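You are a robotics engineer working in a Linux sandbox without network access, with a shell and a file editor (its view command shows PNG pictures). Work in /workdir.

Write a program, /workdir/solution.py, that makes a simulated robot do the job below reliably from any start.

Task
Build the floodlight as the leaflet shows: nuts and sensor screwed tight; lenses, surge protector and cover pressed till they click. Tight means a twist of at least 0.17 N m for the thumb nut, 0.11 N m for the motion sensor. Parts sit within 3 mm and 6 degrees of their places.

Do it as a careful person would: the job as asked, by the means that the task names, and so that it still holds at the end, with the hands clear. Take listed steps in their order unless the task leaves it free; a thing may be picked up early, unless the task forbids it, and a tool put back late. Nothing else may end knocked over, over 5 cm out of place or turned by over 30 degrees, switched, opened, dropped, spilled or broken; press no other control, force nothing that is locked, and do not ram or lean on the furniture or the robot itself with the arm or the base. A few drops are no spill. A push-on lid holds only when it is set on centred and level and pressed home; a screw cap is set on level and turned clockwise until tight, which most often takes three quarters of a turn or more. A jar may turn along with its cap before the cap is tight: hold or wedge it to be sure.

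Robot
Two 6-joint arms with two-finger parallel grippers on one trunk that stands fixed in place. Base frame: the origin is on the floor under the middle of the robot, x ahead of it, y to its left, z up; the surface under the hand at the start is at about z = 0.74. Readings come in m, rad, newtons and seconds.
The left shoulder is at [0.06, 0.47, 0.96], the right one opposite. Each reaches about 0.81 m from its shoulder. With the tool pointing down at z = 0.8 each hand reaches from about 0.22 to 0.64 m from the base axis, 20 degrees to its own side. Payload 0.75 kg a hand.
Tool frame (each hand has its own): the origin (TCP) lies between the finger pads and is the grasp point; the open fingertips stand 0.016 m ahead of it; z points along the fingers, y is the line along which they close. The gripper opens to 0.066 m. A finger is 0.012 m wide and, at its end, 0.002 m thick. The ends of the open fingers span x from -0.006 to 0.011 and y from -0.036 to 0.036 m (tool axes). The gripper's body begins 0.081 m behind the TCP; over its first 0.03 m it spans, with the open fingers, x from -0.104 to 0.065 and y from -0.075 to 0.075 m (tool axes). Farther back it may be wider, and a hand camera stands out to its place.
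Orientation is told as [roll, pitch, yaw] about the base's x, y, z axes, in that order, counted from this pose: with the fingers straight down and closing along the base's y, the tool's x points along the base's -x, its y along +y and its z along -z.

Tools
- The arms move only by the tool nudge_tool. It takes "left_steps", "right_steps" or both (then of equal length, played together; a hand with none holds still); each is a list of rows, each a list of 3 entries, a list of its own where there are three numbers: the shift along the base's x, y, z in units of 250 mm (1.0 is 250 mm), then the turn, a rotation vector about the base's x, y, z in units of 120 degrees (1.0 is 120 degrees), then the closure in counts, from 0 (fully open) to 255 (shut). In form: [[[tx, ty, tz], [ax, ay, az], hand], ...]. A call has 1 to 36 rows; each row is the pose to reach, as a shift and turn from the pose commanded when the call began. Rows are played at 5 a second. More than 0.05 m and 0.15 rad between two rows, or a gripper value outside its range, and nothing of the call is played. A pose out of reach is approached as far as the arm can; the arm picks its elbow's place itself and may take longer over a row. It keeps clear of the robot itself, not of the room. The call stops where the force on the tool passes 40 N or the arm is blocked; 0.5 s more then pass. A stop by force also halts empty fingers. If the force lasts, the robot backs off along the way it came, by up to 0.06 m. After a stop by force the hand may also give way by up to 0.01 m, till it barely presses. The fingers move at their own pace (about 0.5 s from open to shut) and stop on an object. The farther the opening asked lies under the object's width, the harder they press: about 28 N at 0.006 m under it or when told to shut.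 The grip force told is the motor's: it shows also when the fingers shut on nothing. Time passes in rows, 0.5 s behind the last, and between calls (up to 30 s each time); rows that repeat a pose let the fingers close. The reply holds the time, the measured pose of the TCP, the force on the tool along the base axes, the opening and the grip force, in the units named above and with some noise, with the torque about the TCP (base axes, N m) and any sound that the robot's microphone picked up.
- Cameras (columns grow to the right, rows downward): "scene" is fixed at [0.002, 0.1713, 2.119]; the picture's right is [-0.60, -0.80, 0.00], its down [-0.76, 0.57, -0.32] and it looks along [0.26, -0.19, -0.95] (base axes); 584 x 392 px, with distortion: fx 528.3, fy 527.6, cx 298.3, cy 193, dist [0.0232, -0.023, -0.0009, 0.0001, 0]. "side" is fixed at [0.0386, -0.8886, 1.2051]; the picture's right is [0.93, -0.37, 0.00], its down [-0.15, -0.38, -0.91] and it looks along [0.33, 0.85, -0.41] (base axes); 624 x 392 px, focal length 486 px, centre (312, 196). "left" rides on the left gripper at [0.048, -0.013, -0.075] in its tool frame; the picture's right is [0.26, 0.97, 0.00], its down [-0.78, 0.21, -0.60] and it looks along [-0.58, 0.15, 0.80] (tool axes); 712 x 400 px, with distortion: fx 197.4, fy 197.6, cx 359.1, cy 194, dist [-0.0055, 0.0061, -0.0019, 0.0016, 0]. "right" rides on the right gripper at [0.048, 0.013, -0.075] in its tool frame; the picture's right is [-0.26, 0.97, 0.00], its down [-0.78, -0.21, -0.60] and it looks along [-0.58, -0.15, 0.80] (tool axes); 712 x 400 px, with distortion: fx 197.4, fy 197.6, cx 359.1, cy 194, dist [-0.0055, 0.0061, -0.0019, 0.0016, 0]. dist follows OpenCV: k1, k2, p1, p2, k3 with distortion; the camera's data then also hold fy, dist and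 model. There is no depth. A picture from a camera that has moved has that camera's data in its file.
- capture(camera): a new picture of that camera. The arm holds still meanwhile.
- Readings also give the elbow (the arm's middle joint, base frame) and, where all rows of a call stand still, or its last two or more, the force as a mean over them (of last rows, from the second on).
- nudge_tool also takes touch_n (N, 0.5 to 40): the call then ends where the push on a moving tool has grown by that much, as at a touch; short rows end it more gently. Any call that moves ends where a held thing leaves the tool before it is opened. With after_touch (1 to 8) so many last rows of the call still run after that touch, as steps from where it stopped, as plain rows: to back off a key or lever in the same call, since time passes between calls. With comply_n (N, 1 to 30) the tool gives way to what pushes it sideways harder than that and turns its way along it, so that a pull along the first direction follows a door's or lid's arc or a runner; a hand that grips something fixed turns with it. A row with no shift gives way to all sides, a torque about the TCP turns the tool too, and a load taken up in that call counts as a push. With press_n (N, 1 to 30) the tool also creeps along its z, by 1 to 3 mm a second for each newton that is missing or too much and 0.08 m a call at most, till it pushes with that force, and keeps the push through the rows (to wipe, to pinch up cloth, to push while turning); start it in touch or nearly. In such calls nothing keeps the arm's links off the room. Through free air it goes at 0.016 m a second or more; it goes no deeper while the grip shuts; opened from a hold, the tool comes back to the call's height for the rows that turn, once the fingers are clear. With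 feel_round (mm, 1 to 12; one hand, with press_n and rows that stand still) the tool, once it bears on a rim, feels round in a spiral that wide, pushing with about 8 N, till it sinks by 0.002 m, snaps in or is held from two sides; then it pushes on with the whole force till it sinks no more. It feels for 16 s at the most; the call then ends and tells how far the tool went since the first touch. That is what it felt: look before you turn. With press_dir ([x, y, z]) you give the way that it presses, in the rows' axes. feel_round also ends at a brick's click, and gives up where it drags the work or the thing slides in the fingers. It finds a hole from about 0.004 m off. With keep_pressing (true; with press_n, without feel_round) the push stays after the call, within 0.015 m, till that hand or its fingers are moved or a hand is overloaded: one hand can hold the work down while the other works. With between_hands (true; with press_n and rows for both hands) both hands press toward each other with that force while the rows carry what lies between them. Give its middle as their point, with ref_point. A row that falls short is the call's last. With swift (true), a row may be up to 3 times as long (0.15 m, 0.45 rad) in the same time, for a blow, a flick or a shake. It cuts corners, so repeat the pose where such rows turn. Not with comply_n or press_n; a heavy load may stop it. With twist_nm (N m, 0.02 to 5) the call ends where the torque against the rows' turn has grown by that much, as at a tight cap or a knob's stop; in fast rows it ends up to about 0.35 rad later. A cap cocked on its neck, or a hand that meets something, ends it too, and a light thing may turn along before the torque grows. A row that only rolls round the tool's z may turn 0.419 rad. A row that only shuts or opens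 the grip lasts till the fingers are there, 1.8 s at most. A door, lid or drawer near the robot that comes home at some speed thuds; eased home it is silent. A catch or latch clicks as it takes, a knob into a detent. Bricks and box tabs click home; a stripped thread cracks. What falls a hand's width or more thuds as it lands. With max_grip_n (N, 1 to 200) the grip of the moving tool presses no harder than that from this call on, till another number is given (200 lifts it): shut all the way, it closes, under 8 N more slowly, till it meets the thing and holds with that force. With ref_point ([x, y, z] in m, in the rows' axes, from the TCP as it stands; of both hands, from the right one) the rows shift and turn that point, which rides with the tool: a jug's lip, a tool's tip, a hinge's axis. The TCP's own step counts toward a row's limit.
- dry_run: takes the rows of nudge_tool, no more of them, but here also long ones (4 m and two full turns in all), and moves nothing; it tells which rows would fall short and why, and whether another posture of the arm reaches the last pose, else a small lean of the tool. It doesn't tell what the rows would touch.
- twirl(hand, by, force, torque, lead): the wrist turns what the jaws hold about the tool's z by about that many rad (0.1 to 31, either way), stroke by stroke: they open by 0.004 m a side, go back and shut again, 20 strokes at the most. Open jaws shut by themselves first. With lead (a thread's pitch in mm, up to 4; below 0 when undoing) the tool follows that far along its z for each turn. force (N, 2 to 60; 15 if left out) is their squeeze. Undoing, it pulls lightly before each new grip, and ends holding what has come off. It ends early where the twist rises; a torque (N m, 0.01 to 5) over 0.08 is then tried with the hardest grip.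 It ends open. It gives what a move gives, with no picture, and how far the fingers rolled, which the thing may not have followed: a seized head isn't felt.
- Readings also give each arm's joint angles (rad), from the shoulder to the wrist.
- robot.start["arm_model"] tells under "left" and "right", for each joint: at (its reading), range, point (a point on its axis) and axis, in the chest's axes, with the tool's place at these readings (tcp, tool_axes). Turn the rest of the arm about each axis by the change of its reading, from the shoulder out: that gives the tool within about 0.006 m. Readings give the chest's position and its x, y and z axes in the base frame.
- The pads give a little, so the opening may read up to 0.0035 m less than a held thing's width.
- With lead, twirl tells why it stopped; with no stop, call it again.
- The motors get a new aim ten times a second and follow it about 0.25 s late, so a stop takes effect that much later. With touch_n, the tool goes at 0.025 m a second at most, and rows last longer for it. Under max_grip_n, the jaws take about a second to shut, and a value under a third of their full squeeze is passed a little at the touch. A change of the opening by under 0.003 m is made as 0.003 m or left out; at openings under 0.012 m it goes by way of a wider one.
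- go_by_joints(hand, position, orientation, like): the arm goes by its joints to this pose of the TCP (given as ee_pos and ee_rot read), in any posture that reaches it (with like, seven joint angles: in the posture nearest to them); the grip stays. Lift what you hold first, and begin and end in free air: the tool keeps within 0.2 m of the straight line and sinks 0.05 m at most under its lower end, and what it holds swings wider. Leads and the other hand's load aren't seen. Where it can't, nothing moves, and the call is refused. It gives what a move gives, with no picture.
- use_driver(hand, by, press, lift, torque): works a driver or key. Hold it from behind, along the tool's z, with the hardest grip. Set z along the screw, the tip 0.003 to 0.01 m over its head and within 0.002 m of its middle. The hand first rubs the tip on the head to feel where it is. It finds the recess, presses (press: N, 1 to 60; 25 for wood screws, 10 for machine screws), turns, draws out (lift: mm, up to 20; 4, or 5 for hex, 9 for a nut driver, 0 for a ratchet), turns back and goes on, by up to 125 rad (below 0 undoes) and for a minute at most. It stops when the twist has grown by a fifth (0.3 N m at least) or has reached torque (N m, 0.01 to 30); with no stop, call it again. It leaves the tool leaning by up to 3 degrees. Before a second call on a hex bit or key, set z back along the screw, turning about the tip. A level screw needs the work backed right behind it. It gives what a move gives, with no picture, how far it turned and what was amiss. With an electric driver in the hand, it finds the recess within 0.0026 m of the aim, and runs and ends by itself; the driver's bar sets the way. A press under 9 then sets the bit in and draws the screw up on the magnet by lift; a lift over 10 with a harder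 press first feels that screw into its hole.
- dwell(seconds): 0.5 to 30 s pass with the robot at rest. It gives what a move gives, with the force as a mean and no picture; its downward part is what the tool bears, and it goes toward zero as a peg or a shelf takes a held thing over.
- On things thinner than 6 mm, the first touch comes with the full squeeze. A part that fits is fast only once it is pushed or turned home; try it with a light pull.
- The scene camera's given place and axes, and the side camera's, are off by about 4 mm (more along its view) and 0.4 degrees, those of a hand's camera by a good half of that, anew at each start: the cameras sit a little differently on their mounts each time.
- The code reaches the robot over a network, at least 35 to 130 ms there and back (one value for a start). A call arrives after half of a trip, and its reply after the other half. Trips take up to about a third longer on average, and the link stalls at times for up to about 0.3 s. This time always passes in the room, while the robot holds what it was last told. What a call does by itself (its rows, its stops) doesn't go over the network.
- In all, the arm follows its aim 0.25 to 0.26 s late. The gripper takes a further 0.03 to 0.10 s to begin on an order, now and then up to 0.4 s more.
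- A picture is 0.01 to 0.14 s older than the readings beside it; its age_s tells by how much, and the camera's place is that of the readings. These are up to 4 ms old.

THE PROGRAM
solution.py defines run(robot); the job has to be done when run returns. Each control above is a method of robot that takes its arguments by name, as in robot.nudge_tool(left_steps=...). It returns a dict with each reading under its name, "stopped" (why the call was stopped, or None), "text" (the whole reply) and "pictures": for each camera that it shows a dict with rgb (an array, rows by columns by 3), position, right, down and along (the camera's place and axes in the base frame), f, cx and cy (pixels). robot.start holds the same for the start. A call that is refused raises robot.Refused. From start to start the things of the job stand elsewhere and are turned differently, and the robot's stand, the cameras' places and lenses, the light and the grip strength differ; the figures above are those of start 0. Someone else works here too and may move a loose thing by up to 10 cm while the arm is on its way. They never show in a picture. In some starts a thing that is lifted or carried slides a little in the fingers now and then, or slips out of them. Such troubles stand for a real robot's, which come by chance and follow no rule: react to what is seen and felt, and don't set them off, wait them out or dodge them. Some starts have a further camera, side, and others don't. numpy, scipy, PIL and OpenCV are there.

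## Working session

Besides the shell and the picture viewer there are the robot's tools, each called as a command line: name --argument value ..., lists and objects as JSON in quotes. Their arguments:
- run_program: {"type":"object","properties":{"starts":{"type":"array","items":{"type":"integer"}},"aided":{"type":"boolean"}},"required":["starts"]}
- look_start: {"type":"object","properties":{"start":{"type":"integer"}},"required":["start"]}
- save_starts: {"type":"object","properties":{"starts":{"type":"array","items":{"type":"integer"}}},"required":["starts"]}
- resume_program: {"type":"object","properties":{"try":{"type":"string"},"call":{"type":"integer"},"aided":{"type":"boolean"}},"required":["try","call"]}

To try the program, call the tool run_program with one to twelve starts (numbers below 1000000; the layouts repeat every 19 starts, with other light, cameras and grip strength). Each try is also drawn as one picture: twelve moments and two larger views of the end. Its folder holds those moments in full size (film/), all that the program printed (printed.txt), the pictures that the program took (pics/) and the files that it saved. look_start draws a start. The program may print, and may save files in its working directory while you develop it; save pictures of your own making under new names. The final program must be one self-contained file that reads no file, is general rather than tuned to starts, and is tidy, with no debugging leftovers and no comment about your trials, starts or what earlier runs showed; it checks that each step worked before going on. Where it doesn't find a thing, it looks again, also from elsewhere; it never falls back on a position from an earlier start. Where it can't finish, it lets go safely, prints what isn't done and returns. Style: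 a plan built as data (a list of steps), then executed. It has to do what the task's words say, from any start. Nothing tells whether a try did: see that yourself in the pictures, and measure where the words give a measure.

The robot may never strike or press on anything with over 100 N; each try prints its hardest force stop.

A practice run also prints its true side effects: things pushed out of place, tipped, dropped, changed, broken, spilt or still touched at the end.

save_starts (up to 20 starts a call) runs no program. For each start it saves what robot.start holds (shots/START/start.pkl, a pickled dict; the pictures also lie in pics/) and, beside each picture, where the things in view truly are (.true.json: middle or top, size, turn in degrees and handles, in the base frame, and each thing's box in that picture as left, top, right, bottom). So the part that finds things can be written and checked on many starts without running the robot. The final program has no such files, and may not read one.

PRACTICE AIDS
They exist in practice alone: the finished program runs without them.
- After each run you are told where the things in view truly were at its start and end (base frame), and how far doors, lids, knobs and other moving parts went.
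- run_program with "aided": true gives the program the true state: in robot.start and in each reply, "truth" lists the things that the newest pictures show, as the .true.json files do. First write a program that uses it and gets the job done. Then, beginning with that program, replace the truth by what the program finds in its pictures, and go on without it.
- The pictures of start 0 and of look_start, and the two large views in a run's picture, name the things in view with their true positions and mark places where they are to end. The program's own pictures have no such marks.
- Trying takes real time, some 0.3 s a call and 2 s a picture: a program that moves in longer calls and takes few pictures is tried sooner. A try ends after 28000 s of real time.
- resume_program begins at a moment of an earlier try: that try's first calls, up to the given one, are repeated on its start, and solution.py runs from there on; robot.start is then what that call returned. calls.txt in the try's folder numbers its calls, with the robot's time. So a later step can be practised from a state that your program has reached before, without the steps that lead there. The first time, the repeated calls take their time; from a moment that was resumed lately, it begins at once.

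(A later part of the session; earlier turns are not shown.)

```bash
cd /workdir && sed -n 1,360p src/g_job.py
```

```text
# ------------------------------------------------------------------------------------------- table

class Table:
    """What is known of the things on the table."""

    def __init__(self):
        self.body = self.mat = self.leaflet = self.rack = None
        self.loose = []         # the parts that wait
        self.known = []         # the same, as of the look before
        self.mistakes = []      # the parts that weren't where they seemed to be
        self.done = []          # the steps that have worked
        self.assembly = list(BODY_SHAPE)

    def missing(self):
        """The kinds of the parts that are neither built in nor found."""
        kinds = [step.kind for step in PLAN if step not in self.done]
        for thing in self.loose:
            kinds.remove(thing.kind)
        return kinds

    def seat(self, step):
        return self.body.pose @ level(*step.seat)

    def built(self):
        return [Thing(step.kind, self.seat(step)) for step in self.done]

    def build_in(self, step, shape):
        self.assembly += [solid.moved(*step.seat) for solid in shape]
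        self.done.append(step)

    def obstacles(self, thing):
        return [other for other in (self.body, self.rack, *self.built(), *self.loose) if other not in (thing, None)]

    def scene(self):
        rack = [(RACK_SHAPE, self.rack.pose)] if self.rack else []
        return [(MAT_SHAPE, self.mat.pose), (self.assembly, self.body.pose), *rack]

    def heights(self, thing, points):
        """How high all but that thing reaches under or over these points."""
        scene = self.scene() + [(other.kind.looks[0], other.pose) for other in self.loose if other is not thing]
        eye = points.reshape(-1, 3).mean(0) + 1e5 * UP
        rays = unit(points - eye).reshape(-1, 3)
        return np.maximum(eye[2] + rays[:, 2] * cast(scene, eye, rays)[0], TABLE).reshape(points.shape[:-1])

    def bears(self, thing, frame):
        """Whether a part at that pose would neither float nor be sunk into the table."""
        points = carry(frame, thing.kind.skin)
        return (points[:, 2] - self.heights(thing, points)).min() < 9 and points[:, 2].min() > TABLE - 9

    def lift(self, thing, tool, opening):
        """How far a hand at a part has to be raised to clear what lies under it; its body needs a margin."""
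        points = hand_points(tool, opening)
        margins = np.maximum(np.linalg.norm(points - tool[..., None, :3, 3], axis=-1) - 40, 0) / 5
        return (self.heights(thing, points) + margins - points[..., 2]).max(-1)

    def find_fixtures(self, chart):
        """Finds the leaflet and the body at first, and the body again if it has been moved."""
        foot = None if self.leaflet else chart.leaflet()
        if foot is not None:
            self.leaflet = Thing(LEAFLET, foot)
        doubt = spread(4, 4, 0.1, 0.01, 0.01, 3)
        if self.body and chart.view.fit(self.assembly, self.body.pose, doubt / 9).score > 0.4:
            return
        chart.blank([(LEAFLET_SHAPE, self.leaflet.pose)] if self.leaflet else [])
        kind = replace(BODY, looks=[self.assembly]) if self.body else MAT
        if self.body:
            chart.blank_mat()
        fit = chart.view.fit(kind.looks[0], chart.match(kind)[1], doubt)
        if fit.score > 0.4:
            self.body = Thing(BODY, level(*fit.pose[:2, 3], TABLE, heading(fit.pose)))
            self.mat = self.mat or Thing(MAT, self.body.pose)

    def find_parts(self, chart, least_score, most_mismatch, earlier=None):
        """Adds the missing parts that show on the open table, or wherever an earlier chart differs."""
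        if not (self.body and self.missing()):
            return
        if earlier:
            chart.blank_unchanged(earlier)
        else:
            chart.blank([(self.assembly, self.body.pose)])
            chart.blank_mat()
        chart.blank([(thing.kind.looks[0], thing.pose) for thing in (self.leaflet, *self.loose) if thing])
        things = self.large_parts(chart, least_score)
        racked = [thing.pose for thing in things if thing.kind.rest]
        if racked and not self.rack:
            self.rack = Thing(RACK, level(*np.mean(racked, 0)[:2, 3], TABLE, heading(racked[0])))
        spots = [spot for spot in chart.spots() if earlier or not self.rack or self.rack.distance(spot[0]) > 4]
        things += self.small_parts(spots, most_mismatch)
        self.loose += [Thing(thing.kind, self.resting(thing, chart.view.pose[:3, 3])) for thing in things]

    def large_parts(self, chart, least_score):
        things = []
        for kind in sorted((kind for kind in self.missing() if not kind.traits), key=lambda kind: -kind.size[1]):
            score, frame = chart.match(kind)
            if Thing(kind, frame).among(self.mistakes) > 2:
                chart.blank([(kind.looks[0], frame)])
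                score, frame = chart.match(kind)
            if score > least_score:
                things.append(Thing(kind, frame))
                chart.blank([(kind.looks[0], frame)])
        return things

    def small_parts(self, spots, most_mismatch):
        """Shares out the spots among the missing parts. A spot stays what it was, unless that proved a mistake."""
        def cost(kind, point, traits):
            thing = Thing(kind, pose(point))
            mismatch = 0 if thing.among(self.known) else kind.mismatch(traits)
            return min(1, mismatch / most_mismatch + 0.34 * thing.among(self.mistakes))

        kinds = [kind for kind in self.missing() if kind.traits]
        costs = np.reshape([cost(kind, *spot) for kind in kinds for spot in spots], (len(kinds), len(spots)))
        return [Thing(kinds[row], level(*spots[column][0][:2], TABLE))
                for row, column in zip(*linear_sum_assignment(costs)) if costs[row, column] < 1]

    def resting(self, thing, eye):
        """The pose, along the line of sight, in which a part rests on what lies under it."""
        frame, sight = thing.pose, eye - thing.pose[:3, 3]
        share, slope = (0.4, 0) if thing.kind.traits else (0.9, 0.35)
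        offsets = share * thing.kind.underside(4) @ frame[:3, :3].T
        for _ in range(2):
            x, y, _ = thing.pose[:3, 3] + sight * (frame[2, 3] - thing.pose[2, 3]) / sight[2]
            z, along_x, along_y = linprog([1, 0, 0], -np.c_[np.ones(len(offsets)), offsets[:, :2]],
                                          -self.heights(thing, offsets + (x, y, TABLE)),
                                          bounds=[(TABLE, None), (-slope, slope), (-slope, slope)]).x
            frame = pose((x, y, z), (along_y, -along_x, 0)) @ level(0, 0, 0, heading(thing.pose))
        return frame

    def leaflet_distance(self, points):
        """How far these points keep off the leaflet, which leans back."""
        x, y, z = np.moveaxis(carry(inverse(self.leaflet.pose if self.leaflet else level(2000, 0, 0)), points), -1, 0)
        return np.maximum(0.45 * z - 0.89 * x, np.abs(y) - LEAFLET.size[1] / 2)

    def free_spots(self, thing, arms, count, margin=40):
        """So many clear places for a part that these arms are likely to reach, the best first."""
        kind = thing.kind
        yaws = (0,) if kind.turns == ROUND else np.arange(4) * np.pi / 2 / kind.turns
        spots = [level(x, y, TABLE, yaw) for x in range(240, 560, 12) for y in range(-420, 421, 12) for yaw in yaws]
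        points = np.array([carry(spot, kind.underside(25)) for spot in spots])
        room = np.min([other.distance(points) for other in self.obstacles(thing)]
                      + [4 * self.mat.distance(points), self.leaflet_distance(points), points[..., 0] - 190], (0, 2))
        far = np.max([np.linalg.norm(points.mean(1)[:, :2] - arm.pivots[1, :2], axis=1) for arm in arms], 0)
        costs = np.maximum([far - 560, 4 * (margin - room), 235 + margin - points[..., 0].mean(1)], 0).sum(0)
        chosen = []
        for index in np.argsort(costs + np.abs(far - 430) / 10):
            if room[index] > 14 and len(chosen) < count and not any(near(spots[index], at, 30, 0.3) for at in chosen):
                chosen.append(spots[index])
        return chosen


# ------------------------------------------------------------------------------------------ grasps

LEANS = np.array([0, 4, -4, 8, -8, 12, -12, 16, -16, 22, -22, 30, -30]) * DEG
EASY_REACH = 570.0
GRASP_COST = 14
TUMBLED = 25 * DEG
PLATFORM_EDGE, PLATFORM_TOP = 178.0, 845.0


def grasp(kind, lean):
    """The tool's pose in the frame of the part that it holds."""
    tool = level(0, 0, 0, np.pi / 2) @ pose(turn=(0, lean, 0)) @ FINGERS_DOWN @ pose((0, 0, 4 - FINGER_REACH))
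    return raised(tool, kind.tips - carry(tool, [(-2, 0, FINGER_REACH), (9, 0, FINGER_REACH)])[:, 2].min())


def makeshift_grasps(kind):
    """Grasps that only serve to move a part: off the middle of a thin one, from all round for any other."""
    if kind.rest:
        return [pose((0, shift, 0)) @ grasp(kind, lean) for shift in (-60, -30, 30, 60) for lean in LEANS[:9]]
    bulk, sides = kind.looks[0][0], np.array([0] if kind.turns > 2 else [0, 10, -10, 90, -90]) * DEG
    tips = pose((-3.5, 0, (bulk.high - bulk.low) / 4 - FINGER_REACH))
    return [pose((bulk.high + bulk.low) / 2 * UP, (0, side, 0)) @ level(0, 0, 0, np.pi / 2) @ pose(turn=(0, lean, 0))
            @ tips for side in sides for lean in np.arange(7.5, 360, 15) * DEG]


def hand_points(tool, opening):
    """Points on the outside of the fingers and on the gripper's body."""
    fingers = [(x, opening / 2 + 3 + 0.37 * back, FINGER_REACH - back)
               for back in (0, 8, 16, 30, 50) for x in (-3 - back / 6, 3.5, 10 + back / 4)]
    housing = [(65, 18, -85), (57, 18, -81), (24, 75, -81), (-24, 75, -81), (26, 59, -55), (-26, 59, -55),
               (-60, 30, -95), (-104, 30, -100), (-104, 10, -100), (-104, 30, -140), (80, 40, -130), (80, 13, -130),
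               (24, 75, -110), (-24, 75, -110)]
    points = np.array([(x, side * y, z, 1) for x, y, z in fingers + housing for side in (-1, 1)])
    return points @ tool[..., :3, :].swapaxes(-1, -2)


def platform_distance(points):
    """How far these points keep off the platform that the arms stand on."""
    return np.maximum(points[..., 0] - PLATFORM_EDGE, points[..., 2] - PLATFORM_TOP).min(-1)


@dataclass
class Approach:
    """A way for a hand to be at a part."""
    cost: float
    arm: Arm
    hold: np.ndarray    # the tool's pose in the part's frame
    frame: np.ndarray   # the part's pose, turned to suit the hand


class Planner:
    """Chooses the arm and the grasp."""

    def __init__(self, table, arms):
        self.table, self.arms = table, arms
        self.variety = 0.0      # how much chance may add to a cost, so that a failed way isn't simply repeated
        self.random = np.random.default_rng(0)

    def costs(self, arm, thing, frame, tools, opening):
        """How awkward each of these poses of the tool is for a part at that pose."""
        foot = np.array([*thing.kind.middle(frame)[:2], thing.kind.span(frame)[0]])
        upright = arm.within_reach(raised(pose(foot) @ FINGERS_DOWN, 30))
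        as_read = arm.forward(arm.solve(upright))[0] @ inverse(upright)
        points, stretch = hand_points(tools, opening), np.linalg.norm(arm.stretch(tools), axis=1)
        room = np.min([other.distance(points) for other in self.table.obstacles(thing) if other.distance(foot) > 3]
                      + [self.table.leaflet_distance(points) / 2 - 4], (0, 2))
        lift = np.maximum(self.table.lift(thing, tools, opening), 0)
        blind = (tools @ arm.mount)[:, 0, 3] < PLATFORM_EDGE + 8
        costs = (slant(tools @ FINGERS_DOWN) / (5 * DEG) + arm.roll(tools) ** 2 + 30 * blind
                 + np.maximum(10 - room, 0) ** 2 / 5 + lift ** 2 / 2
                 + 2 * (stretch / WRIST_REACH) ** 6 + np.maximum(stretch - EASY_REACH, 0) / 3
                 + self.variety * self.random.random(len(tools)))
        clear = (platform_distance(points) > 4) & (platform_distance(carry(as_read, points)) > 7)
        return np.where(clear & (lift < 13), costs, np.inf)

    def approaches(self, arm, thing, frame, holds, gap=6):
        """For each hold, the best way for that arm to be at a part with its fingers that far off it."""
        frames = thing.kind.twins(frame)
        tools = frames @ np.array(holds)[:, None]
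        usable, costs = arm.reaches(tools), np.full(tools.shape[:2], np.inf)
        if usable.any():
            costs[usable] = self.costs(arm, thing, frame, tools[usable], thing.kind.size[0] + 2 * gap)
        return [Approach(row.min(), arm, hold, frames[row.argmin()]) for hold, row in zip(holds, costs)]

    def route(self, thing, step, stops, makeshifts):
        """The cheapest way to the seat, with a new grasp at any of the stops.

        Gives its cost, the two approaches of its first leg, and whether that is also its last.
        """
        holds = [grasp(thing.kind, lean) for lean in LEANS] + makeshifts
        places = [thing.pose, self.table.seat(step), *stops]
        ways = [[way for arm in self.arms
                 for way in self.approaches(arm, thing, place, holds, 3 if place is places[1] else 6)]
                for place in places]
        costs = np.array([[way.cost for way in row] for row in ways])
        plain = np.tile(np.arange(len(holds)) < len(LEANS), len(self.arms))
        costs[:, ~plain] += 2
        costs[1, ~plain] = np.inf
        costs[1] *= 3 if step.turns else 1
        costs[1, plain] += np.tile(60 * (np.abs(LEANS) > step.lean), len(self.arms))
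        legs = (costs[:, None] + costs).min(2) + GRASP_COST
        totals, next_places = shortest_path(legs, indices=1, return_predecessors=True)
        place = max(next_places[0], 1)
        best = (costs[0] + costs[place]).argmin()
        return totals[0], ways[0][best], ways[place][best], place == 1

    def leg(self, thing, step, free):
        """The approaches for a part's next move, and whether it ends at the seat or on the table."""
        kind, (cost, *leg) = thing.kind, self.route(thing, step, [], [])
        if free and cost > 2 * GRASP_COST:
            tumbled = slant(thing.pose) > TUMBLED and not kind.rest
            stops = self.table.free_spots(thing, self.arms, 10)
            if tumbled:
                stops = stops[:4] + [spot for arm in self.arms for spot in self.table.free_spots(thing, [arm], 4, 90)]
                stops = [stance for spot in stops for stance in kind.stances(spot, (0, 90, 180), 4)]
            cost, *leg = self.route(thing, step, stops, makeshift_grasps(kind) if tumbled or kind.turns == 2 else [])
        if cost > 300:
            self.table.mistakes.append(thing)
            raise Trouble(f"no hand can take the {kind.name} to its seat")
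        return leg

    def refuge(self, thing, origin):
        """A pose on the table at which a part that was taken like that can be left, else where it came from."""
        ways = [way for spot in self.table.free_spots(thing, [origin.arm], 10)
                for way in self.approaches(origin.arm, thing, spot, [origin.hold]) if way.cost < 100]
        return min(ways, key=lambda way: way.cost + apart(way.frame, thing.pose) / 100, default=origin).frame


# --------------------------------------------------------------------------------------------- job

OVER_PARTS, OVER_BODY = TABLE + 45, TABLE + 74
FINGERTIPS = (0, 0, 12)
PROBES = [(0, 0), (0, 0), (1, 0), (0, 1), (-1, 0), (0, -1)]
PUSHES = (12, 18, 24)
ATTEMPTS = 12


class Job:
    """The skills that build the floodlight."""

    def __init__(self, robot):
        self.robot = robot
        self.arms = [Arm(robot, "left"), Arm(robot, "right")]
        self.table = Table()
        self.planner = Planner(self.table, self.arms)
        self.arm = None         # the arm that is over the table
        self.held = None        # the part in its fingers, with its pose in the tool's frame
        self.step = None        # the step at hand
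        self.before = None      # the fixed camera's view as that began
        self.origin = None      # how the hand has taken the part
        self.approach = None    # how it is to be at the seat, in the body's frame
        self.seat = None        # the seat's pose as last seen, turned to suit the hand
        self.arrived = False    # whether the part may have been left at its seat
        self.placed = False     # whether what guides it may have hold of it
        self.turned = 0.0       # how far it is screwed on
        self.upset = set()      # the kinds of which a part may have tumbled

    # looking about

    def use(self, arm):
        """Only one arm is over the table at a time."""
        if self.arm not in (arm, None):
            self.park(self.arm)
        self.arm = arm

    def park(self, arm):
        side = np.sign(arm.pivots[1, 1])
        arm.travel(level(300, 600 * side, TABLE + 270, 0.4 * side) @ FINGERS_DOWN, TABLE + 170)

    def overview(self):
        self.use(None)
        view = View(self.robot.capture(camera="scene")["pictures"]["scene"])
        self.table.find_fixtures(Chart(view))
        return view

    def close_ups(self):
        """The table, piece by piece, as the hands see it."""
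        for arm in self.arms:
            self.use(arm)
            side, arm.closure = np.sign(arm.pivots[1, 1]), 0
            for x, y in ((280, 400), (440, 400), (400, 150), (280, 120)):
                arm.travel(level(x, y * side, TABLE + 190) @ FINGERS_DOWN, TABLE + 170)
                yield Chart(arm.look(), (x + 60, y * side), (170, 200))

    def survey(self, kind):
        """Finds the loose parts, less and less strictly; gives one of that kind, a stray one first."""
        table, view = self.table, self.overview()
        table.known, table.loose = table.loose, []
        table.find_parts(Chart(view), 0.76, 2)
        plain = list(table.loose)
        if not (self.before and table.missing()):
            self.before = view
        elif self.arrived and kind in table.missing():
            table.loose.append(Thing(kind, table.seat(self.step)))
        else:
            table.find_parts(Chart(view), 0.4, 40, Chart(self.before))
        table.find_parts(Chart(view), 0.7, 7)
        charts = itertools.chain(map(Chart, [view]), self.close_ups())
        while not any(thing.kind is kind for thing in table.loose):
            chart = next(charts, None)
            if chart is None:
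                table.loose = []
                raise Trouble(f"no {kind.name} is found")
            if not table.body:
                table.find_fixtures(chart)
            table.find_parts(chart, 0.65, 15)
        return min((thing for thing in table.loose if thing.kind is kind),
                   key=lambda thing: (thing in plain, thing.pose[1, 3]))

    def sight_body(self, view, parts=(), extra=()):
        """Fits the body, which these parts may hide and which may have slid."""
```

```bash
cd /workdir && sed -n 360,720p src/g_job.py
```

```text
        """Fits the body, which these parts may hide and which may have slid."""
        frame = self.table.body.pose
        doubt = self.arm.doubt(view, frame)
        guesses = [(frame, doubt + spread(way, way, 1, 0.3, 0.3, way / 3)) for way in (1.5, 6, 14)]
        return view.find([[*self.table.assembly, *extra]], guesses, [(MAT_SHAPE, self.table.mat.pose), *parts])

    def sight_seat(self, view, part):
        """Sees where the seat is now, with the step's part at about that pose."""
        fit = self.sight_body(view, [(self.step.kind.looks[0], part)])
        if fit.score < 0.5:
            raise Trouble("the body isn't seen")
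        seat = fit.pose @ self.approach.frame
        self.seat = raised(seat, (TABLE + self.step.seat[2] - seat[2, 3]) / 2)
        self.table.body.pose = level(*fit.pose[:2, 3], TABLE, heading(fit.pose))

    def sight_part(self, view):
        """Sees how the part sits in the fingers; it may have slid or swivelled between them."""
        kind, part, lever = self.held.kind, self.part(), np.eye(6)
        lever[1, 3] = kind.tips + 4
        firm = kind.doubt(0.4, 1.5, 1, 2.5 if kind.turns < ROUND else 0.3, 0.4, 0.5)
        slid = lever @ kind.doubt(0.4, 3.5, 3, 6, 0.5, 0.5) @ lever.T
        fit = view.find(kind.looks, [(part, firm), (part, slid)], self.table.scene())
        self.held.pose = inverse(self.arm.tool) @ fit.pose
        if fit.score < 0.45 or (kind.turns == ROUND and not near(fit.pose, part, 5, 4 * DEG)):
            raise Trouble(f"the {kind.name} sits askew in the fingers")

    def sight(self):
        view = self.arm.look()
        self.sight_seat(view, self.part())
        self.placed = False
        self.sight_part(view)

    def sight_stance(self, view, kind, first, frame):
        """Tries a part in all stances; the less likely one is, the more evidence it needs."""
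        if first.score > 0.5:
            frame = raised(first.pose, kind.span(frame)[0] - kind.span(first.pose)[0])
        rated, ways = [(1.1 * first.evidence, first)], 8 if kind.turns == ROUND else 4
        trials = [((35,), 10, 0.87)] if kind.rest else [((0,), 2, 0.95), ((180, 90), 2, 0.87), ((45, 135), 14, 0.76)]
        trials = [(stance, doubt, odds) for tilts, doubt, odds in trials for stance in kind.stances(frame, tilts, ways)]
        for (stance, doubt, odds), shape in itertools.product([(frame, 1, 1.0), *trials], kind.looks):
            axes = np.kron(np.eye(2), stance[:3, :3])
            fit = view.fit(shape, stance, axes.T @ spread(6, 6, 3, doubt, doubt, 15) @ axes, self.table.scene())
            rated.append((odds * fit.evidence * (fit.score > 0.6), fit))
        return max(rated, key=lambda pair: pair[0])[1]

    def sight_loose(self, thing, guesses, upset=False):
        """Fits a loose part, which must not be taken for one that is built in, or for one of another size."""
        kind, table, view, expected = thing.kind, self.table, self.arm.look(), guesses[0][0]
        fit = view.find(kind.looks, guesses, table.scene())
        if upset:
            fit = self.sight_stance(view, kind, fit, expected)
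        other = (any(built.kind is kind and apart(fit.pose, built.pose) < 7 for built in table.built())
                 or (kind.traits and not table.bears(thing, fit.pose)))
        if fit.score < 0.5 or other:
            table.mistakes += [thing] * (3 if fit.score < 0.25 else 1)
            self.arrived = False
            raise Trouble(f"the {kind.name} isn't where it was seen")
        twins = kind.twins(kind.levelled(fit.pose))
        return replace(fit, pose=twins[(twins * expected)[:, :3, :3].sum((1, 2)).argmax()])

    def calibrate(self, arm):
        """Looks at the body in several postures."""
        self.use(arm)
        side, frame, seen = np.sign(arm.pivots[1, 1]), self.table.body.pose, 0
        for x, y, z, yaw, lean in ((-70, 60, 150, -30, 0), (-20, 60, 95, -100, 0), (20, 50, 90, -165, 0),
                                   (-50, 70, 85, -50, -28), (-60, 20, 85, 25, 0)):
            goal = level(x, y * side, z, yaw * side * DEG) @ pose(turn=(0, lean * DEG, 0)) @ FINGERS_DOWN
            arm.move(pose(frame[:3, 3]) @ goal, rest=2)
            view = arm.look()
            fit = self.sight_body(view, extra=MAT_SHAPE)
            if fit.score > 0.55:
                arm.calibrate(view, fit, frame)
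                seen += 1
        if seen < 3:
            raise Trouble(f"the {arm.name} hand doesn't see the body")

    # handling

    def part(self):
        return self.arm.tool @ self.held.pose

    def holding(self, frame):
        """The tool's pose that has the part at that pose, and the part's place in the tool's frame."""
        return frame @ inverse(self.held.pose), self.held.pose[:3, 3]

    def check_grip(self):
        width, _, height = self.held.kind.size
        least, most = (width - 4, width + 3) if abs(self.held.pose[1, 2]) < 0.7 else (0.6 * height, height + 3)
        if not least < self.arm.opening < most:
            kind, self.held = self.held.kind, None
            raise Trouble(f"the {kind.name} isn't in the fingers")

    def visit(self, thing, approach, upset):
        """Takes the open hand over a part and fits it from there."""
        arm, kind, frame = approach.arm, thing.kind, approach.frame
        length, turn = kind.size[1], 20 if kind.traits else 6
        self.use(arm)
        arm.closure = 0
        arm.travel(raised(frame @ approach.hold @ pose((length / 8, 0, 0)), 50 + length / 4),
                   max(OVER_BODY + 25, kind.span(frame)[1] + 40))
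        flat = level(*frame[:3, 3], heading(frame)) if slant(frame) < TUMBLED else frame
        exact, askew = kind.doubt(9, 9, 1 + length / 70, 0.3, 0.3, turn), kind.doubt(10, 10, 6, 7, 7, turn)
        guesses = [(flat, exact), (frame, askew)][::-1 if 5 * DEG < slant(frame) < TUMBLED else 1]
        return self.sight_loose(thing, [*guesses, (flat, 2 * askew)], upset)

    def surround(self, goal, aside, upright):
        """Brings the open fingers to rest round a part."""
        for _ in range(3):
            self.arm.settle(goal, FINGERTIPS, aside, upright)
            self.arm.bear(0)
            if self.arm.within(goal, FINGERTIPS, aside + 1, upright + 0.5):
                return
        raise Trouble(f"the fingers don't get round the {self.step.kind.name}")

    def pick(self, thing, fit, hold):
        """Takes a part that has been fitted from above; fingertips that have little room feel their way down."""
        arm, kind, opening = self.arm, thing.kind, thing.kind.size[0] + 13
        arm.closure = int(255 * (1 - opening / FULL_OPENING))
        top = kind.middle(fit.pose)[2] + np.abs(fit.pose[2, :3]) @ kind.size / 2
        arm.move(raised(fit.pose @ hold, top + 13 - carry(fit.pose @ hold, FINGERTIPS)[2]), step=25, rest=1)
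        frame = self.sight_loose(thing, [(fit.pose, 2 * fit.covariance + kind.doubt(1.5, 1.5, 1, 0.1, 0.1, 1))]).pose
        lift = self.table.lift(thing, frame @ hold, opening)
        goal = raised(frame @ hold, lift + 3.5 if lift > -2 else 0)
        arm.move(raised(goal, 4), step=7)
        self.surround(goal, 0.9, 1.8)
        if lift > -2:
            arm.lower(frame @ hold, FINGERTIPS)
        arm.squeeze(FIRM_GRIP)
        self.table.loose.remove(thing)
        self.held = Thing(kind, inverse(hold))
        self.held.pose[::2, 3] = carry(inverse(arm.tool), frame[:3, 3])[::2]
        self.check_grip()

    def bring(self, frame):
        """Carries the part gently, and no higher than the things on its way call for."""
        goal, way = self.holding(frame)[0], []
        for tool in self.arm.way(goal, 21):
            points = np.vstack([hand_points(tool, self.arm.opening), carry(tool @ self.held.pose, self.held.kind.skin)])
            clear = self.table.body.distance(points * (1, 1, 0) + TABLE * UP) > 27
            way.append(raised(tool, (np.where(clear, OVER_PARTS, OVER_BODY) - points[:, 2]).max()))
        self.arm.move(*way, goal, step=23, rest=1)
        self.check_grip()

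    def release(self):
        self.held = None
        self.arm.bear(0)
        self.arm.open(self.arm.opening + 8, rest=2)
        self.arm.move(raised(self.arm.tool, 45), step=12, rest=1)

    def put_down(self, frame):
        self.bring(raised(frame, 14))
        self.arm.lower(*self.holding(raised(frame, -5)))
        thing = Thing(self.held.kind, pose((*self.part()[:2, 3], frame[2, 3]), frame[:3, :3]))
        self.table.loose.append(thing)
        self.release()
        return thing

    def fetch(self, step):
        """Takes up a part in a grasp that suits its seat, by way of the table if one grasp won't do.

        A part that only has to be laid, and already lies on its seat, is left there.
        """
        thing = self.survey(step.kind)
        for _ in range(14):
            free = not self.turned or apart(thing.pose, self.table.seat(step)) > 15
            start, end, last = self.planner.leg(thing, step, free)
            fit = self.visit(thing, start, free and step.kind in self.upset)
            thing.pose = fit.pose
            if not near(fit.pose, start.frame, 12, 10 * DEG):
                continue
            self.approach, self.seat = replace(end, frame=inverse(self.table.body.pose) @ end.frame), end.frame
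            at_seat = last and apart(fit.pose, end.frame) < 8
            if at_seat and step.fastening == "lay":
                with contextlib.suppress(Trouble):
                    return self.inspect(step)
            self.arm.clicked, self.origin, self.arrived, self.placed = False, start, at_seat, at_seat
            self.pick(thing, fit, start.hold)
            if last:
                return
            thing = self.put_down(end.frame)
        raise Trouble(f"the {step.kind.name} doesn't get to a place from where it can be built in")

    # fastening

    def hover(self, height):
        """Has the part that far over its seat, and looks at both."""
        self.arm.move(self.holding(raised(self.seat, height))[0], step=7, rest=1)
        self.sight()

    def insert(self, step):
        """Sets the part into its guide; where it only rests on the rim, it is lifted and aimed anew."""
        arm, depth = self.arm, step.entry - step.seat[2]
        self.bring(raised(self.seat, depth + 24))
        self.arrived = True
        self.sight()
        self.hover(depth + 12)
        for x, y in PROBES:
            aim = level(x, y, 0) @ self.seat
            arm.settle(*self.holding(raised(aim, depth + 6)), 0.6, 3.5)
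            self.placed = True
            arm.steer(*self.holding(raised(aim, depth)), step=9, force=1)
            if arm.lower(*self.holding(aim)) < step.left:
                self.turned = 0.0
                return
            self.hover(depth + 12)
        raise Trouble(f"the {step.kind.name} doesn't go in")

    def lay(self, step):
        self.release()
        self.inspect(step)

    def press(self, step):
        """Pushes harder and harder till the part clicks."""
        for force in PUSHES:
            if not self.arm.clicked:
                with contextlib.suppress(Trouble):
                    self.arm.bear(force)
        if self.arm.clicked:
            self.persist(self.release)
        else:
            self.hover(step.entry - step.seat[2] + 12)
        if not self.arm.clicked:
            raise Trouble(f"the {step.kind.name} hasn't clicked home")
        self.table.build_in(step, step.kind.looks[0])

    def regrip(self, kind):
        """Lets go of a part on its thread, winds the wrist back and takes it again."""
        def over_seat(height):
            hold = raised(grasp(kind, 0), height)
            return level(*self.seat[:3, 3], heading(arm.tool @ inverse(hold))) @ hold

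        arm = self.arm
        arm.open(kind.size[0] + 16)
        self.surround(over_seat(5.5), 2.5, 3.5)
        arm.spin(ROLL_RANGE - arm.roll(arm.tool))
        self.sight_seat(arm.look(), raised(self.seat, 3))
        self.surround(over_seat(1), 0.9, 2.5)
        arm.open(0)
        self.check_grip()

    def screw(self, step):
        """Spins the part down in a light grip, then tightens it bit by bit in a firm one."""
        arm, torques, free = self.arm, [0.0], step.turns * 2 * np.pi - 1
        arm.bear(0)
        while np.mean(torques[-3:]) < step.torque + 0.09 and sum(t > step.torque for t in torques[-12:]) < 9:
            if self.turned > 2 * free:
                raise Trouble(f"the {step.kind.name} doesn't get tight")
            if arm.roll(arm.tool) < 0.1 - ROLL_RANGE:
                self.regrip(step.kind)
            loose = self.turned < free - 0.2
            arm.squeeze(LIGHT_GRIP if loose else FIRM_GRIP)
            angle = free - self.turned if loose else 0.06 if torques[-1] > 0.07 else 0.2
            angle = min(angle, arm.roll(arm.tool) + ROLL_RANGE)
            self.turned += angle
            torque = arm.spin(-angle)
            torques.append(0 if loose else torque - 0.06)
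        arm.spin(0.03)
        self.lay(step)

    def inspect(self, step):
        """Counts the step as done if the part is seen to sit on its seat."""
        view, kind = self.arm.look(), step.kind
        self.sight_seat(view, self.seat)
        seat, tilt = self.seat @ level(0, 0, 0, -heading(self.approach.frame)), 3 if kind.turns < ROUND else 0.3
        guesses = [(seat, kind.doubt(0.7, 0.7, 0.5, 0.2, 0.2, 0.5)), (seat, kind.doubt(1, 1, 2, tilt, tilt, 1))]
        fit = view.find(kind.looks, guesses, self.table.scene(), convincing=0.9)
        if fit.score < 0.55 or kind.gap(fit.pose, seat) > 3.3:
            raise Trouble(f"the {kind.name} doesn't sit right")
        self.table.build_in(step, fit.shape)

    # the whole

    def attempt(self, step):
        """Does a step, or what is left of it."""
        self.fetch(step)
        if self.held and not (self.placed and self.turned):
            self.insert(step)
        if self.held:
            getattr(self, step.fastening)(step)

    def let_go(self):
        """Leaves the hand empty and clear."""
        if self.held and self.arm.opening > 5:
            if self.placed:
                with contextlib.suppress(Trouble):
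                    self.arm.lower(*self.holding(self.seat))
            else:
                self.put_down(self.planner.refuge(Thing(self.held.kind, self.part()), self.origin))
        if self.arm and (self.held or self.arm.tool[2, 3] < OVER_BODY + 25):
            self.release()

    def persist(self, action, *arguments):
        """Tries an action till it works; gives whether it has."""
        for failures in range(ATTEMPTS):
            self.planner.variety = min(2 * failures, 8)
            try:
                if failures:
                    self.let_go()
                action(*arguments)
                return True
            except (Trouble, ValueError, self.robot.Refused) as trouble:
                print(f"Trouble: {trouble}")
                self.upset.add(self.step and self.step.kind)
        return False

    def prepare(self):
        for arm in self.arms:
            arm.anchor()
            self.park(arm)
        self.survey(PLAN[0].kind)
        for arm in self.arms[::-1]:
            self.calibrate(arm)

    def carry_out(self, step):
        self.step, self.before, self.arrived, self.turned = step, None, False, 0.0
        return self.persist(self.attempt, step)

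    def finish(self):
        self.let_go()
        self.use(None)


def run(robot):
    job = Job(robot)
    if job.persist(job.prepare):
        for step in PLAN:
            if not job.carry_out(step):
                break
    job.persist(job.finish)
    left = [step.kind.name for step in PLAN if step not in job.table.done]
    print("Not done: " + ", ".join(left) if left else "The floodlight is built.")
```

```bash
cd /workdir && cat src/a_geom.py src/b_shapes.py
```

```text
"""Builds the floodlight in the order of its leaflet.

The fixed camera tells roughly where things lie. Each hand camera then fits edge models to what it
sees: the floodlight's body and the fingers calibrate the arm, and the part in the fingers tells how
it is held. The soft joints are steered one by one across their friction.

Lengths are millimetres, angles radians and poses 4 x 4 matrices. A part's frame has its origin in
the middle of its underside, z up and y along its longer side.
"""
import contextlib
import functools
import itertools
import re
from dataclasses import dataclass, replace

import cv2
import numpy as np
from scipy.optimize import linear_sum_assignment, linprog
from scipy.sparse.csgraph import shortest_path
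from scipy.spatial import ConvexHull
from scipy.spatial.transform import Rotation

DEG = np.pi / 180
TABLE = 740.0
UP = np.array([0.0, 0.0, 1.0])


class Trouble(Exception):
    """A step has not worked."""


# ---------------------------------------------------------------------------------------- geometry

def pose(shift=(0, 0, 0), turn=(0, 0, 0)):
    """The pose with that origin and that rotation vector or matrix."""
    result = np.eye(4)
    turn = np.array(turn, float)
    result[:3, :3] = turn if turn.ndim == 2 else cv2.Rodrigues(turn)[0]
    result[:3, 3] = shift
    return result


def level(x, y, z, yaw=0.0):
    return pose((x, y, z), (0, 0, yaw))


def raised(frame, height):
    return level(0, 0, height) @ frame


def inverse(frame):
    return pose(-frame[:3, 3] @ frame[:3, :3], frame[:3, :3].T)


def carry(frame, points):
    return np.asarray(points) @ frame[:3, :3].T + frame[:3, 3]


def rotation_vector(matrix):
    return Rotation.from_matrix(matrix[:3, :3]).as_rotvec()


def twist(frame):
    """A pose as six numbers: its shift and its rotation vector."""
    return np.r_[frame[:3, 3], rotation_vector(frame)]


def untwist(six):
    return pose(six[:3], six[3:])


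def difference(goal, start):
    """The shift and the turn from one pose to another, along the base's axes."""
    return np.r_[goal[:3, 3] - start[:3, 3], rotation_vector(goal[:3, :3] @ start[:3, :3].T)]


def heading(frame):
    """The turn about the upright axis, whichever side is up."""
    sense = np.where(frame[..., 2, 2] < 0, -1, 1)
    return np.arctan2(frame[..., 1, 0] - sense * frame[..., 0, 1], frame[..., 0, 0] + sense * frame[..., 1, 1])


def wrapped(angle):
    return (angle + np.pi) % (2 * np.pi) - np.pi


def slant(frame):
    return np.arccos(np.clip(frame[..., 2, 2], -1, 1))


def apart(first, second):
    """The distance between two poses as seen from above."""
    return np.linalg.norm(first[:2, 3] - second[:2, 3])


def near(first, second, distance, angle):
    miss = difference(first, second)
    return np.linalg.norm(miss[:3]) < distance and np.linalg.norm(miss[3:]) < angle


def unit(vectors):
    return vectors / (np.linalg.norm(vectors, axis=-1, keepdims=True) + 1e-12)


def spread(x, y, z, roll, pitch, yaw):
    """The covariance of a twist from its deviations in millimetres and degrees."""
    return np.diag([x, y, z, roll * DEG, pitch * DEG, yaw * DEG]) ** 2


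FINGERS_DOWN = pose(turn=(0, np.pi, 0))


# ------------------------------------------------------------------------------------------ shapes

def line_samples(start, end, step):
    start, end = np.array(start, float), np.array(end, float)
    count = int(np.linalg.norm(end - start) / step + 0.5)
    shares = (np.arange(count)[:, None] + 0.5) / max(count, 1)
    return start + shares * (end - start), np.tile(unit(end - start), (count, 1))


def circle_samples(centre, radius, height, step):
    angles = np.linspace(0, 2 * np.pi, max(6, int(2 * np.pi * radius / step)), endpoint=False)
    cos, sin = np.cos(angles), np.sin(angles)
    return np.c_[centre + radius * np.c_[cos, sin], np.full(len(cos), height)], np.c_[-sin, cos, 0 * cos]


def slab_span(eye, rays, low, high):
    """Where rays enter and leave the room between parallel planes."""
    first, second = (low - eye) / rays, (high - eye) / rays
    return np.minimum(first, second), np.maximum(first, second)


def tube_span(eye, rays, centre, radius):
    """Where rays enter and leave an endless upright tube."""
    offset = eye[:2] - centre
    square, linear = (rays[:, :2] ** 2).sum(1), rays[:, :2] @ offset
    under_root = linear ** 2 - square * (offset @ offset - radius ** 2)
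    root = np.sqrt(np.maximum(under_root, 0))
    return np.where(under_root > 0, (-linear - root) / square, np.inf), (root - linear) / square


class Block:
    """An upright box (two half sizes) or cylinder (a radius), with its rough colours and its holes."""

    def __init__(self, centre, half, heights, top, side=None, holes=()):
        self.centre, self.half = np.array(centre, float), np.array(half, float)
        self.low, self.high = heights
        self.top = np.ones(3) * top
        self.side = self.top / 2 if side is None else np.ones(3) * side
        self.holes = holes

    def moved(self, x, y, z):
        holes = [(np.add(centre, (x, y)), radius) for centre, radius in self.holes]
        return Block(self.centre + (x, y), self.half, (self.low + z, self.high + z), self.top, self.side, holes)

    def cast(self, eye, rays, up):
        """The depth and the colour at which each ray meets the block, which is lit from above."""
        lid, floor = slab_span(eye[2], rays[:, 2], self.low, self.high)
        if self.half.ndim:
            near, far = slab_span(eye[:2], rays[:, :2], self.centre - self.half, self.centre + self.half)
            near, far = near.max(1), far.min(1)
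        else:
            near, far = tube_span(eye, rays, self.centre, self.half)
        depth, on_top = np.maximum(near, lid), lid >= near
        depth[(depth > np.minimum(far, floor)) | (depth < 0)] = np.inf
        for centre, radius in self.holes:
            near, far = tube_span(eye, rays, np.array(centre), radius)
            inside = on_top & (near < lid) & (lid < far)
            depth[inside] = np.where(far < floor, far, np.inf)[inside]
            on_top &= ~inside
        light = on_top * np.sign(eye[2] - self.low) * up[2]
        if abs(up[2]) < 0.9:
            outward = (eye[:2] + np.minimum(depth, 1e6)[:, None] * rays[:, :2] - self.centre) / self.half
            light += ~on_top * ((np.trunc(1.001 * outward) if self.half.ndim else outward) @ up[:2])
        return depth, self.side + np.clip(light, 0, 1)[:, None] * (self.top - self.side)

    def curves(self, eye, step):
        """Points and tangents on all that may show as an edge from the eye."""
        if self.half.ndim:
            corners = self.centre + self.half * [(1, 1), (-1, 1), (-1, -1), (1, -1)]
        else:
            offset = eye[:2] - self.centre
            opening = np.arccos(min(1.0, self.half / np.linalg.norm(offset)))
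            angles = np.arctan2(offset[1], offset[0]) + np.array([-opening, opening])
            corners = self.centre + self.half * np.c_[np.cos(angles), np.sin(angles)]
        for corner in corners:
            yield line_samples((*corner, self.low), (*corner, self.high), step)
        for height in (self.high, self.low) if self.high - self.low > 1 else (self.high,):
            for centre, radius in self.holes:
                yield circle_samples(centre, radius, height, step)
            if self.half.ndim:
                for start, end in zip(corners, np.roll(corners, 1, 0)):
                    yield line_samples((*start, height), (*end, height), step)
            else:
                yield circle_samples(self.centre, self.half, height, step)


class Hull:
    """The convex hull of some corners: it hides what lies behind it, but has no edges to be fitted."""

    def __init__(self, corners, colour):
        self.planes, self.colour = ConvexHull(corners).equations, np.ones(3) * colour

    def cast(self, eye, rays, up):
        slopes = rays @ self.planes[:, :3].T + 1e-9
        depths = -(self.planes[:, :3] @ eye + self.planes[:, 3]) / slopes
        near, far = np.where(slopes < 0, depths, 0).max(1), np.where(slopes > 0, depths, np.inf).min(1)
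        return np.where(near < far, near, np.inf), np.tile(self.colour, (len(rays), 1))

    def curves(self, eye, step):
        return ()


def cast(scene, eye, rays):
    """The depth and the colour that a scene, a list of (shape, pose) pairs, has along each ray."""
    depth, colour = np.full(len(rays), np.inf), np.tile(WOOD, (len(rays), 1))
    for shape, frame in scene:
        local_eye, local_rays = carry(inverse(frame), eye), rays @ frame[:3, :3] + 1e-12
        for solid in shape:
            own_depth, own_colour = solid.cast(local_eye, local_rays, frame[2, :3])
            nearer = own_depth < depth
            depth[nearer], colour[nearer] = own_depth[nearer], own_colour[nearer]
    return depth, colour


def walls(centre, half, thickness, heights):
    """The four walls of a rim or a pocket."""
    (x, y), (depth, width), inset = centre, half, thickness / 2
    return [block for sign in (-1, 1) for block in (
        Block((x + sign * (depth - inset), y), (inset, width), heights, 135, 55),
        Block((x, y + sign * (width - inset)), (depth, inset), heights, 135, 55))]


def dome(radius, base, top, colour, layers):
    """Half an ellipsoid as a stack of discs."""
    angles = np.arange(1, layers + 1) / (layers + 1) * np.pi / 2
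    return [Block((0, 0), radius * np.cos(a), (base, base + (top - base) * np.sin(a)), colour, colour)
            for a in angles]


def finger_corners(opening):
    """The corners of each finger in the tool's frame."""
    corners = [(x, y, 17) for x in (-2.5, 11) for y in (-0.7, 3.5)]
    corners += [(-14.5, -0.7, -56), (-14.5, 30, -56), (25, -0.7, -40), (26, 30, -40)]
    return [(np.array(corners) + (0, opening / 2, 0)) * (1, side, 1) for side in (-1, 1)]


def finger_shape(opening):
    """Both fingers and their roots in the tool's frame."""
    outline = (-15, -53), (-15, -90), (33, -90), (33, -48), (26, -39)
    roots = [[(x, side * (y + opening / 2), z) for x, z in outline for y in (-0.7, 48)] for side in (-1, 1)]
    return [Hull(corners, 42) for corners in finger_corners(opening) + roots]


WOOD = np.array([130.0, 98.0, 72.0])
IVORY, FROSTED, YELLOW, BRASS, GLARE = (220, 212, 198), (215, 222, 220), (235, 210, 70), (110, 70, 12), 240
ROW_X, STUD_Y, LENS_PITCH = -37.0, 88.0, 30.0
FLOOR_Z, PAD_Z, STUD_Z, POCKET_Z, BOSS_Z = 23.0, 33.0, 50.0, 29.0, 31.0

LEAFLET_SHAPE = [Hull([(x, y, z) for x, z in ((-6, 0), (-6, 16), (130, 275), (200, 0)) for y in (-216, 216)], 230)]
MAT_SHAPE = [Block((0, 0), (100, 160), (2.9, 3), (62, 95, 72), (62, 95, 72))]
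RACK_SHAPE = [Block((0, 0), (60, 70), (0, 6), WOOD), Block((0, 0), (82, 10), (0, 5), 200),
              *[Block((0, y), (60, 5), (6, 16), WOOD) for y in (-55, 55)]]
BODY_SHAPE = [
    Block((0, 0), (75, 125), (18, FLOOR_Z), 115, 55),
    Block((ROW_X, 0), (15.75, 99.8), (FLOOR_Z, PAD_Z), 225, 90),
    Block((38, -72), 10.9, (FLOOR_Z, BOSS_Z), 45, 42),
    Block((38, -72), 5, (BOSS_Z, 40), 45, 45),
    *[Block((ROW_X, y), 2.9, (PAD_Z, STUD_Z - 1), 160, 160) for y in (-STUD_Y, STUD_Y)],
    *walls((0, 0), (75, 125), 2.5, (FLOOR_Z, 27.1)),
    *walls((38, 68.2), (20.7, 37.8), 1.8, (FLOOR_Z, POCKET_Z)),
    *walls((38, 6.1), (14.9, 14.9), 2.2, (FLOOR_Z, POCKET_Z)),
    Hull(list(itertools.product((-74, 74), (-124, 124), (3, 18))), 55),
    Hull(list(itertools.product((28, 48), (125, 144), (8, 26))), 55),
]
BOARD_LOOKS = [[Block((0, 0), (22.1, 100.1), (0, 3), 240, 170, [((0, y), 3.3) for y in (-STUD_Y, STUD_Y)])]]
PLATE_HOLES = [((0, y), 3.2) for y in (-STUD_Y, STUD_Y)] + [((0, n * LENS_PITCH), 10) for n in range(-2, 3)]
PLATE_LOOKS = [[Block((0, 0), (20, 100), (0, 6), top, 32, PLATE_HOLES)] for top in (70, 105)]
NUT_LOOKS = [[Block((0, 0), 12, (4.5, 12.5), top, BRASS), Block((0, 0), 7, (0, 4.5), top, BRASS),
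              Block((0, 0), 3.2, (-0.05, 12.55), (60, 40, 10))] for top in ((185, 130, 35), (240, 215, 95), GLARE)]
LENS_LOOKS = [[Block((0, 0), 12, (6.4, 15.3), FROSTED, 195), *dome(12.5, 15.3, 17.1, FROSTED, 3),
               Block((0, 0), 9.8, (5.9, 6.4), 150, 150), Block((0, 0), 8.5, (0, 6.4), FROSTED, 150)]]
SURGE_LABELS = ([Block((x, 0), (2, 6.3), (24, 24.1), (190, 205, 235)) for x in (-3.2, 3.2)],
                [Block((0, y), (6.3, 2), (24, 24.1), (190, 205, 235)) for y in (-3.2, 3.2)])
SURGE_LOOKS = [[Block((0, 0), (11.75, 11.75), (0, 24), top, (35, 55, 100)), *label]
               for top in ((70, 105, 165), (140, 160, 215), GLARE) for label in SURGE_LABELS]
DRIVER_STRIPES = [Block((side * (18.05 - half), 0), (half, 35), (22, 22.1), (90, 135, 205), 130)
                  for half in (1.85, 1.1) for side in (-1, 1)]
DRIVER_LOOKS = [[Block((0, 0), (18, 35), (0, 22), 235, 130), stripe] for stripe in DRIVER_STRIPES]
COVER_LOOKS = [[Block((0, 0), (24, 60.5), (0, 30), 165, 85), Block((0, 0), (8.1, 35.1), (30, 30.1), YELLOW, YELLOW)]]
SENSOR_LOOKS = [[Block((0, 0), 16, (0, 14), 38, 32), Block((0, 0), 14, (14, 16), IVORY, IVORY),
                 *dome(14, 15.5, 29.3, IVORY, 8)]]
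```

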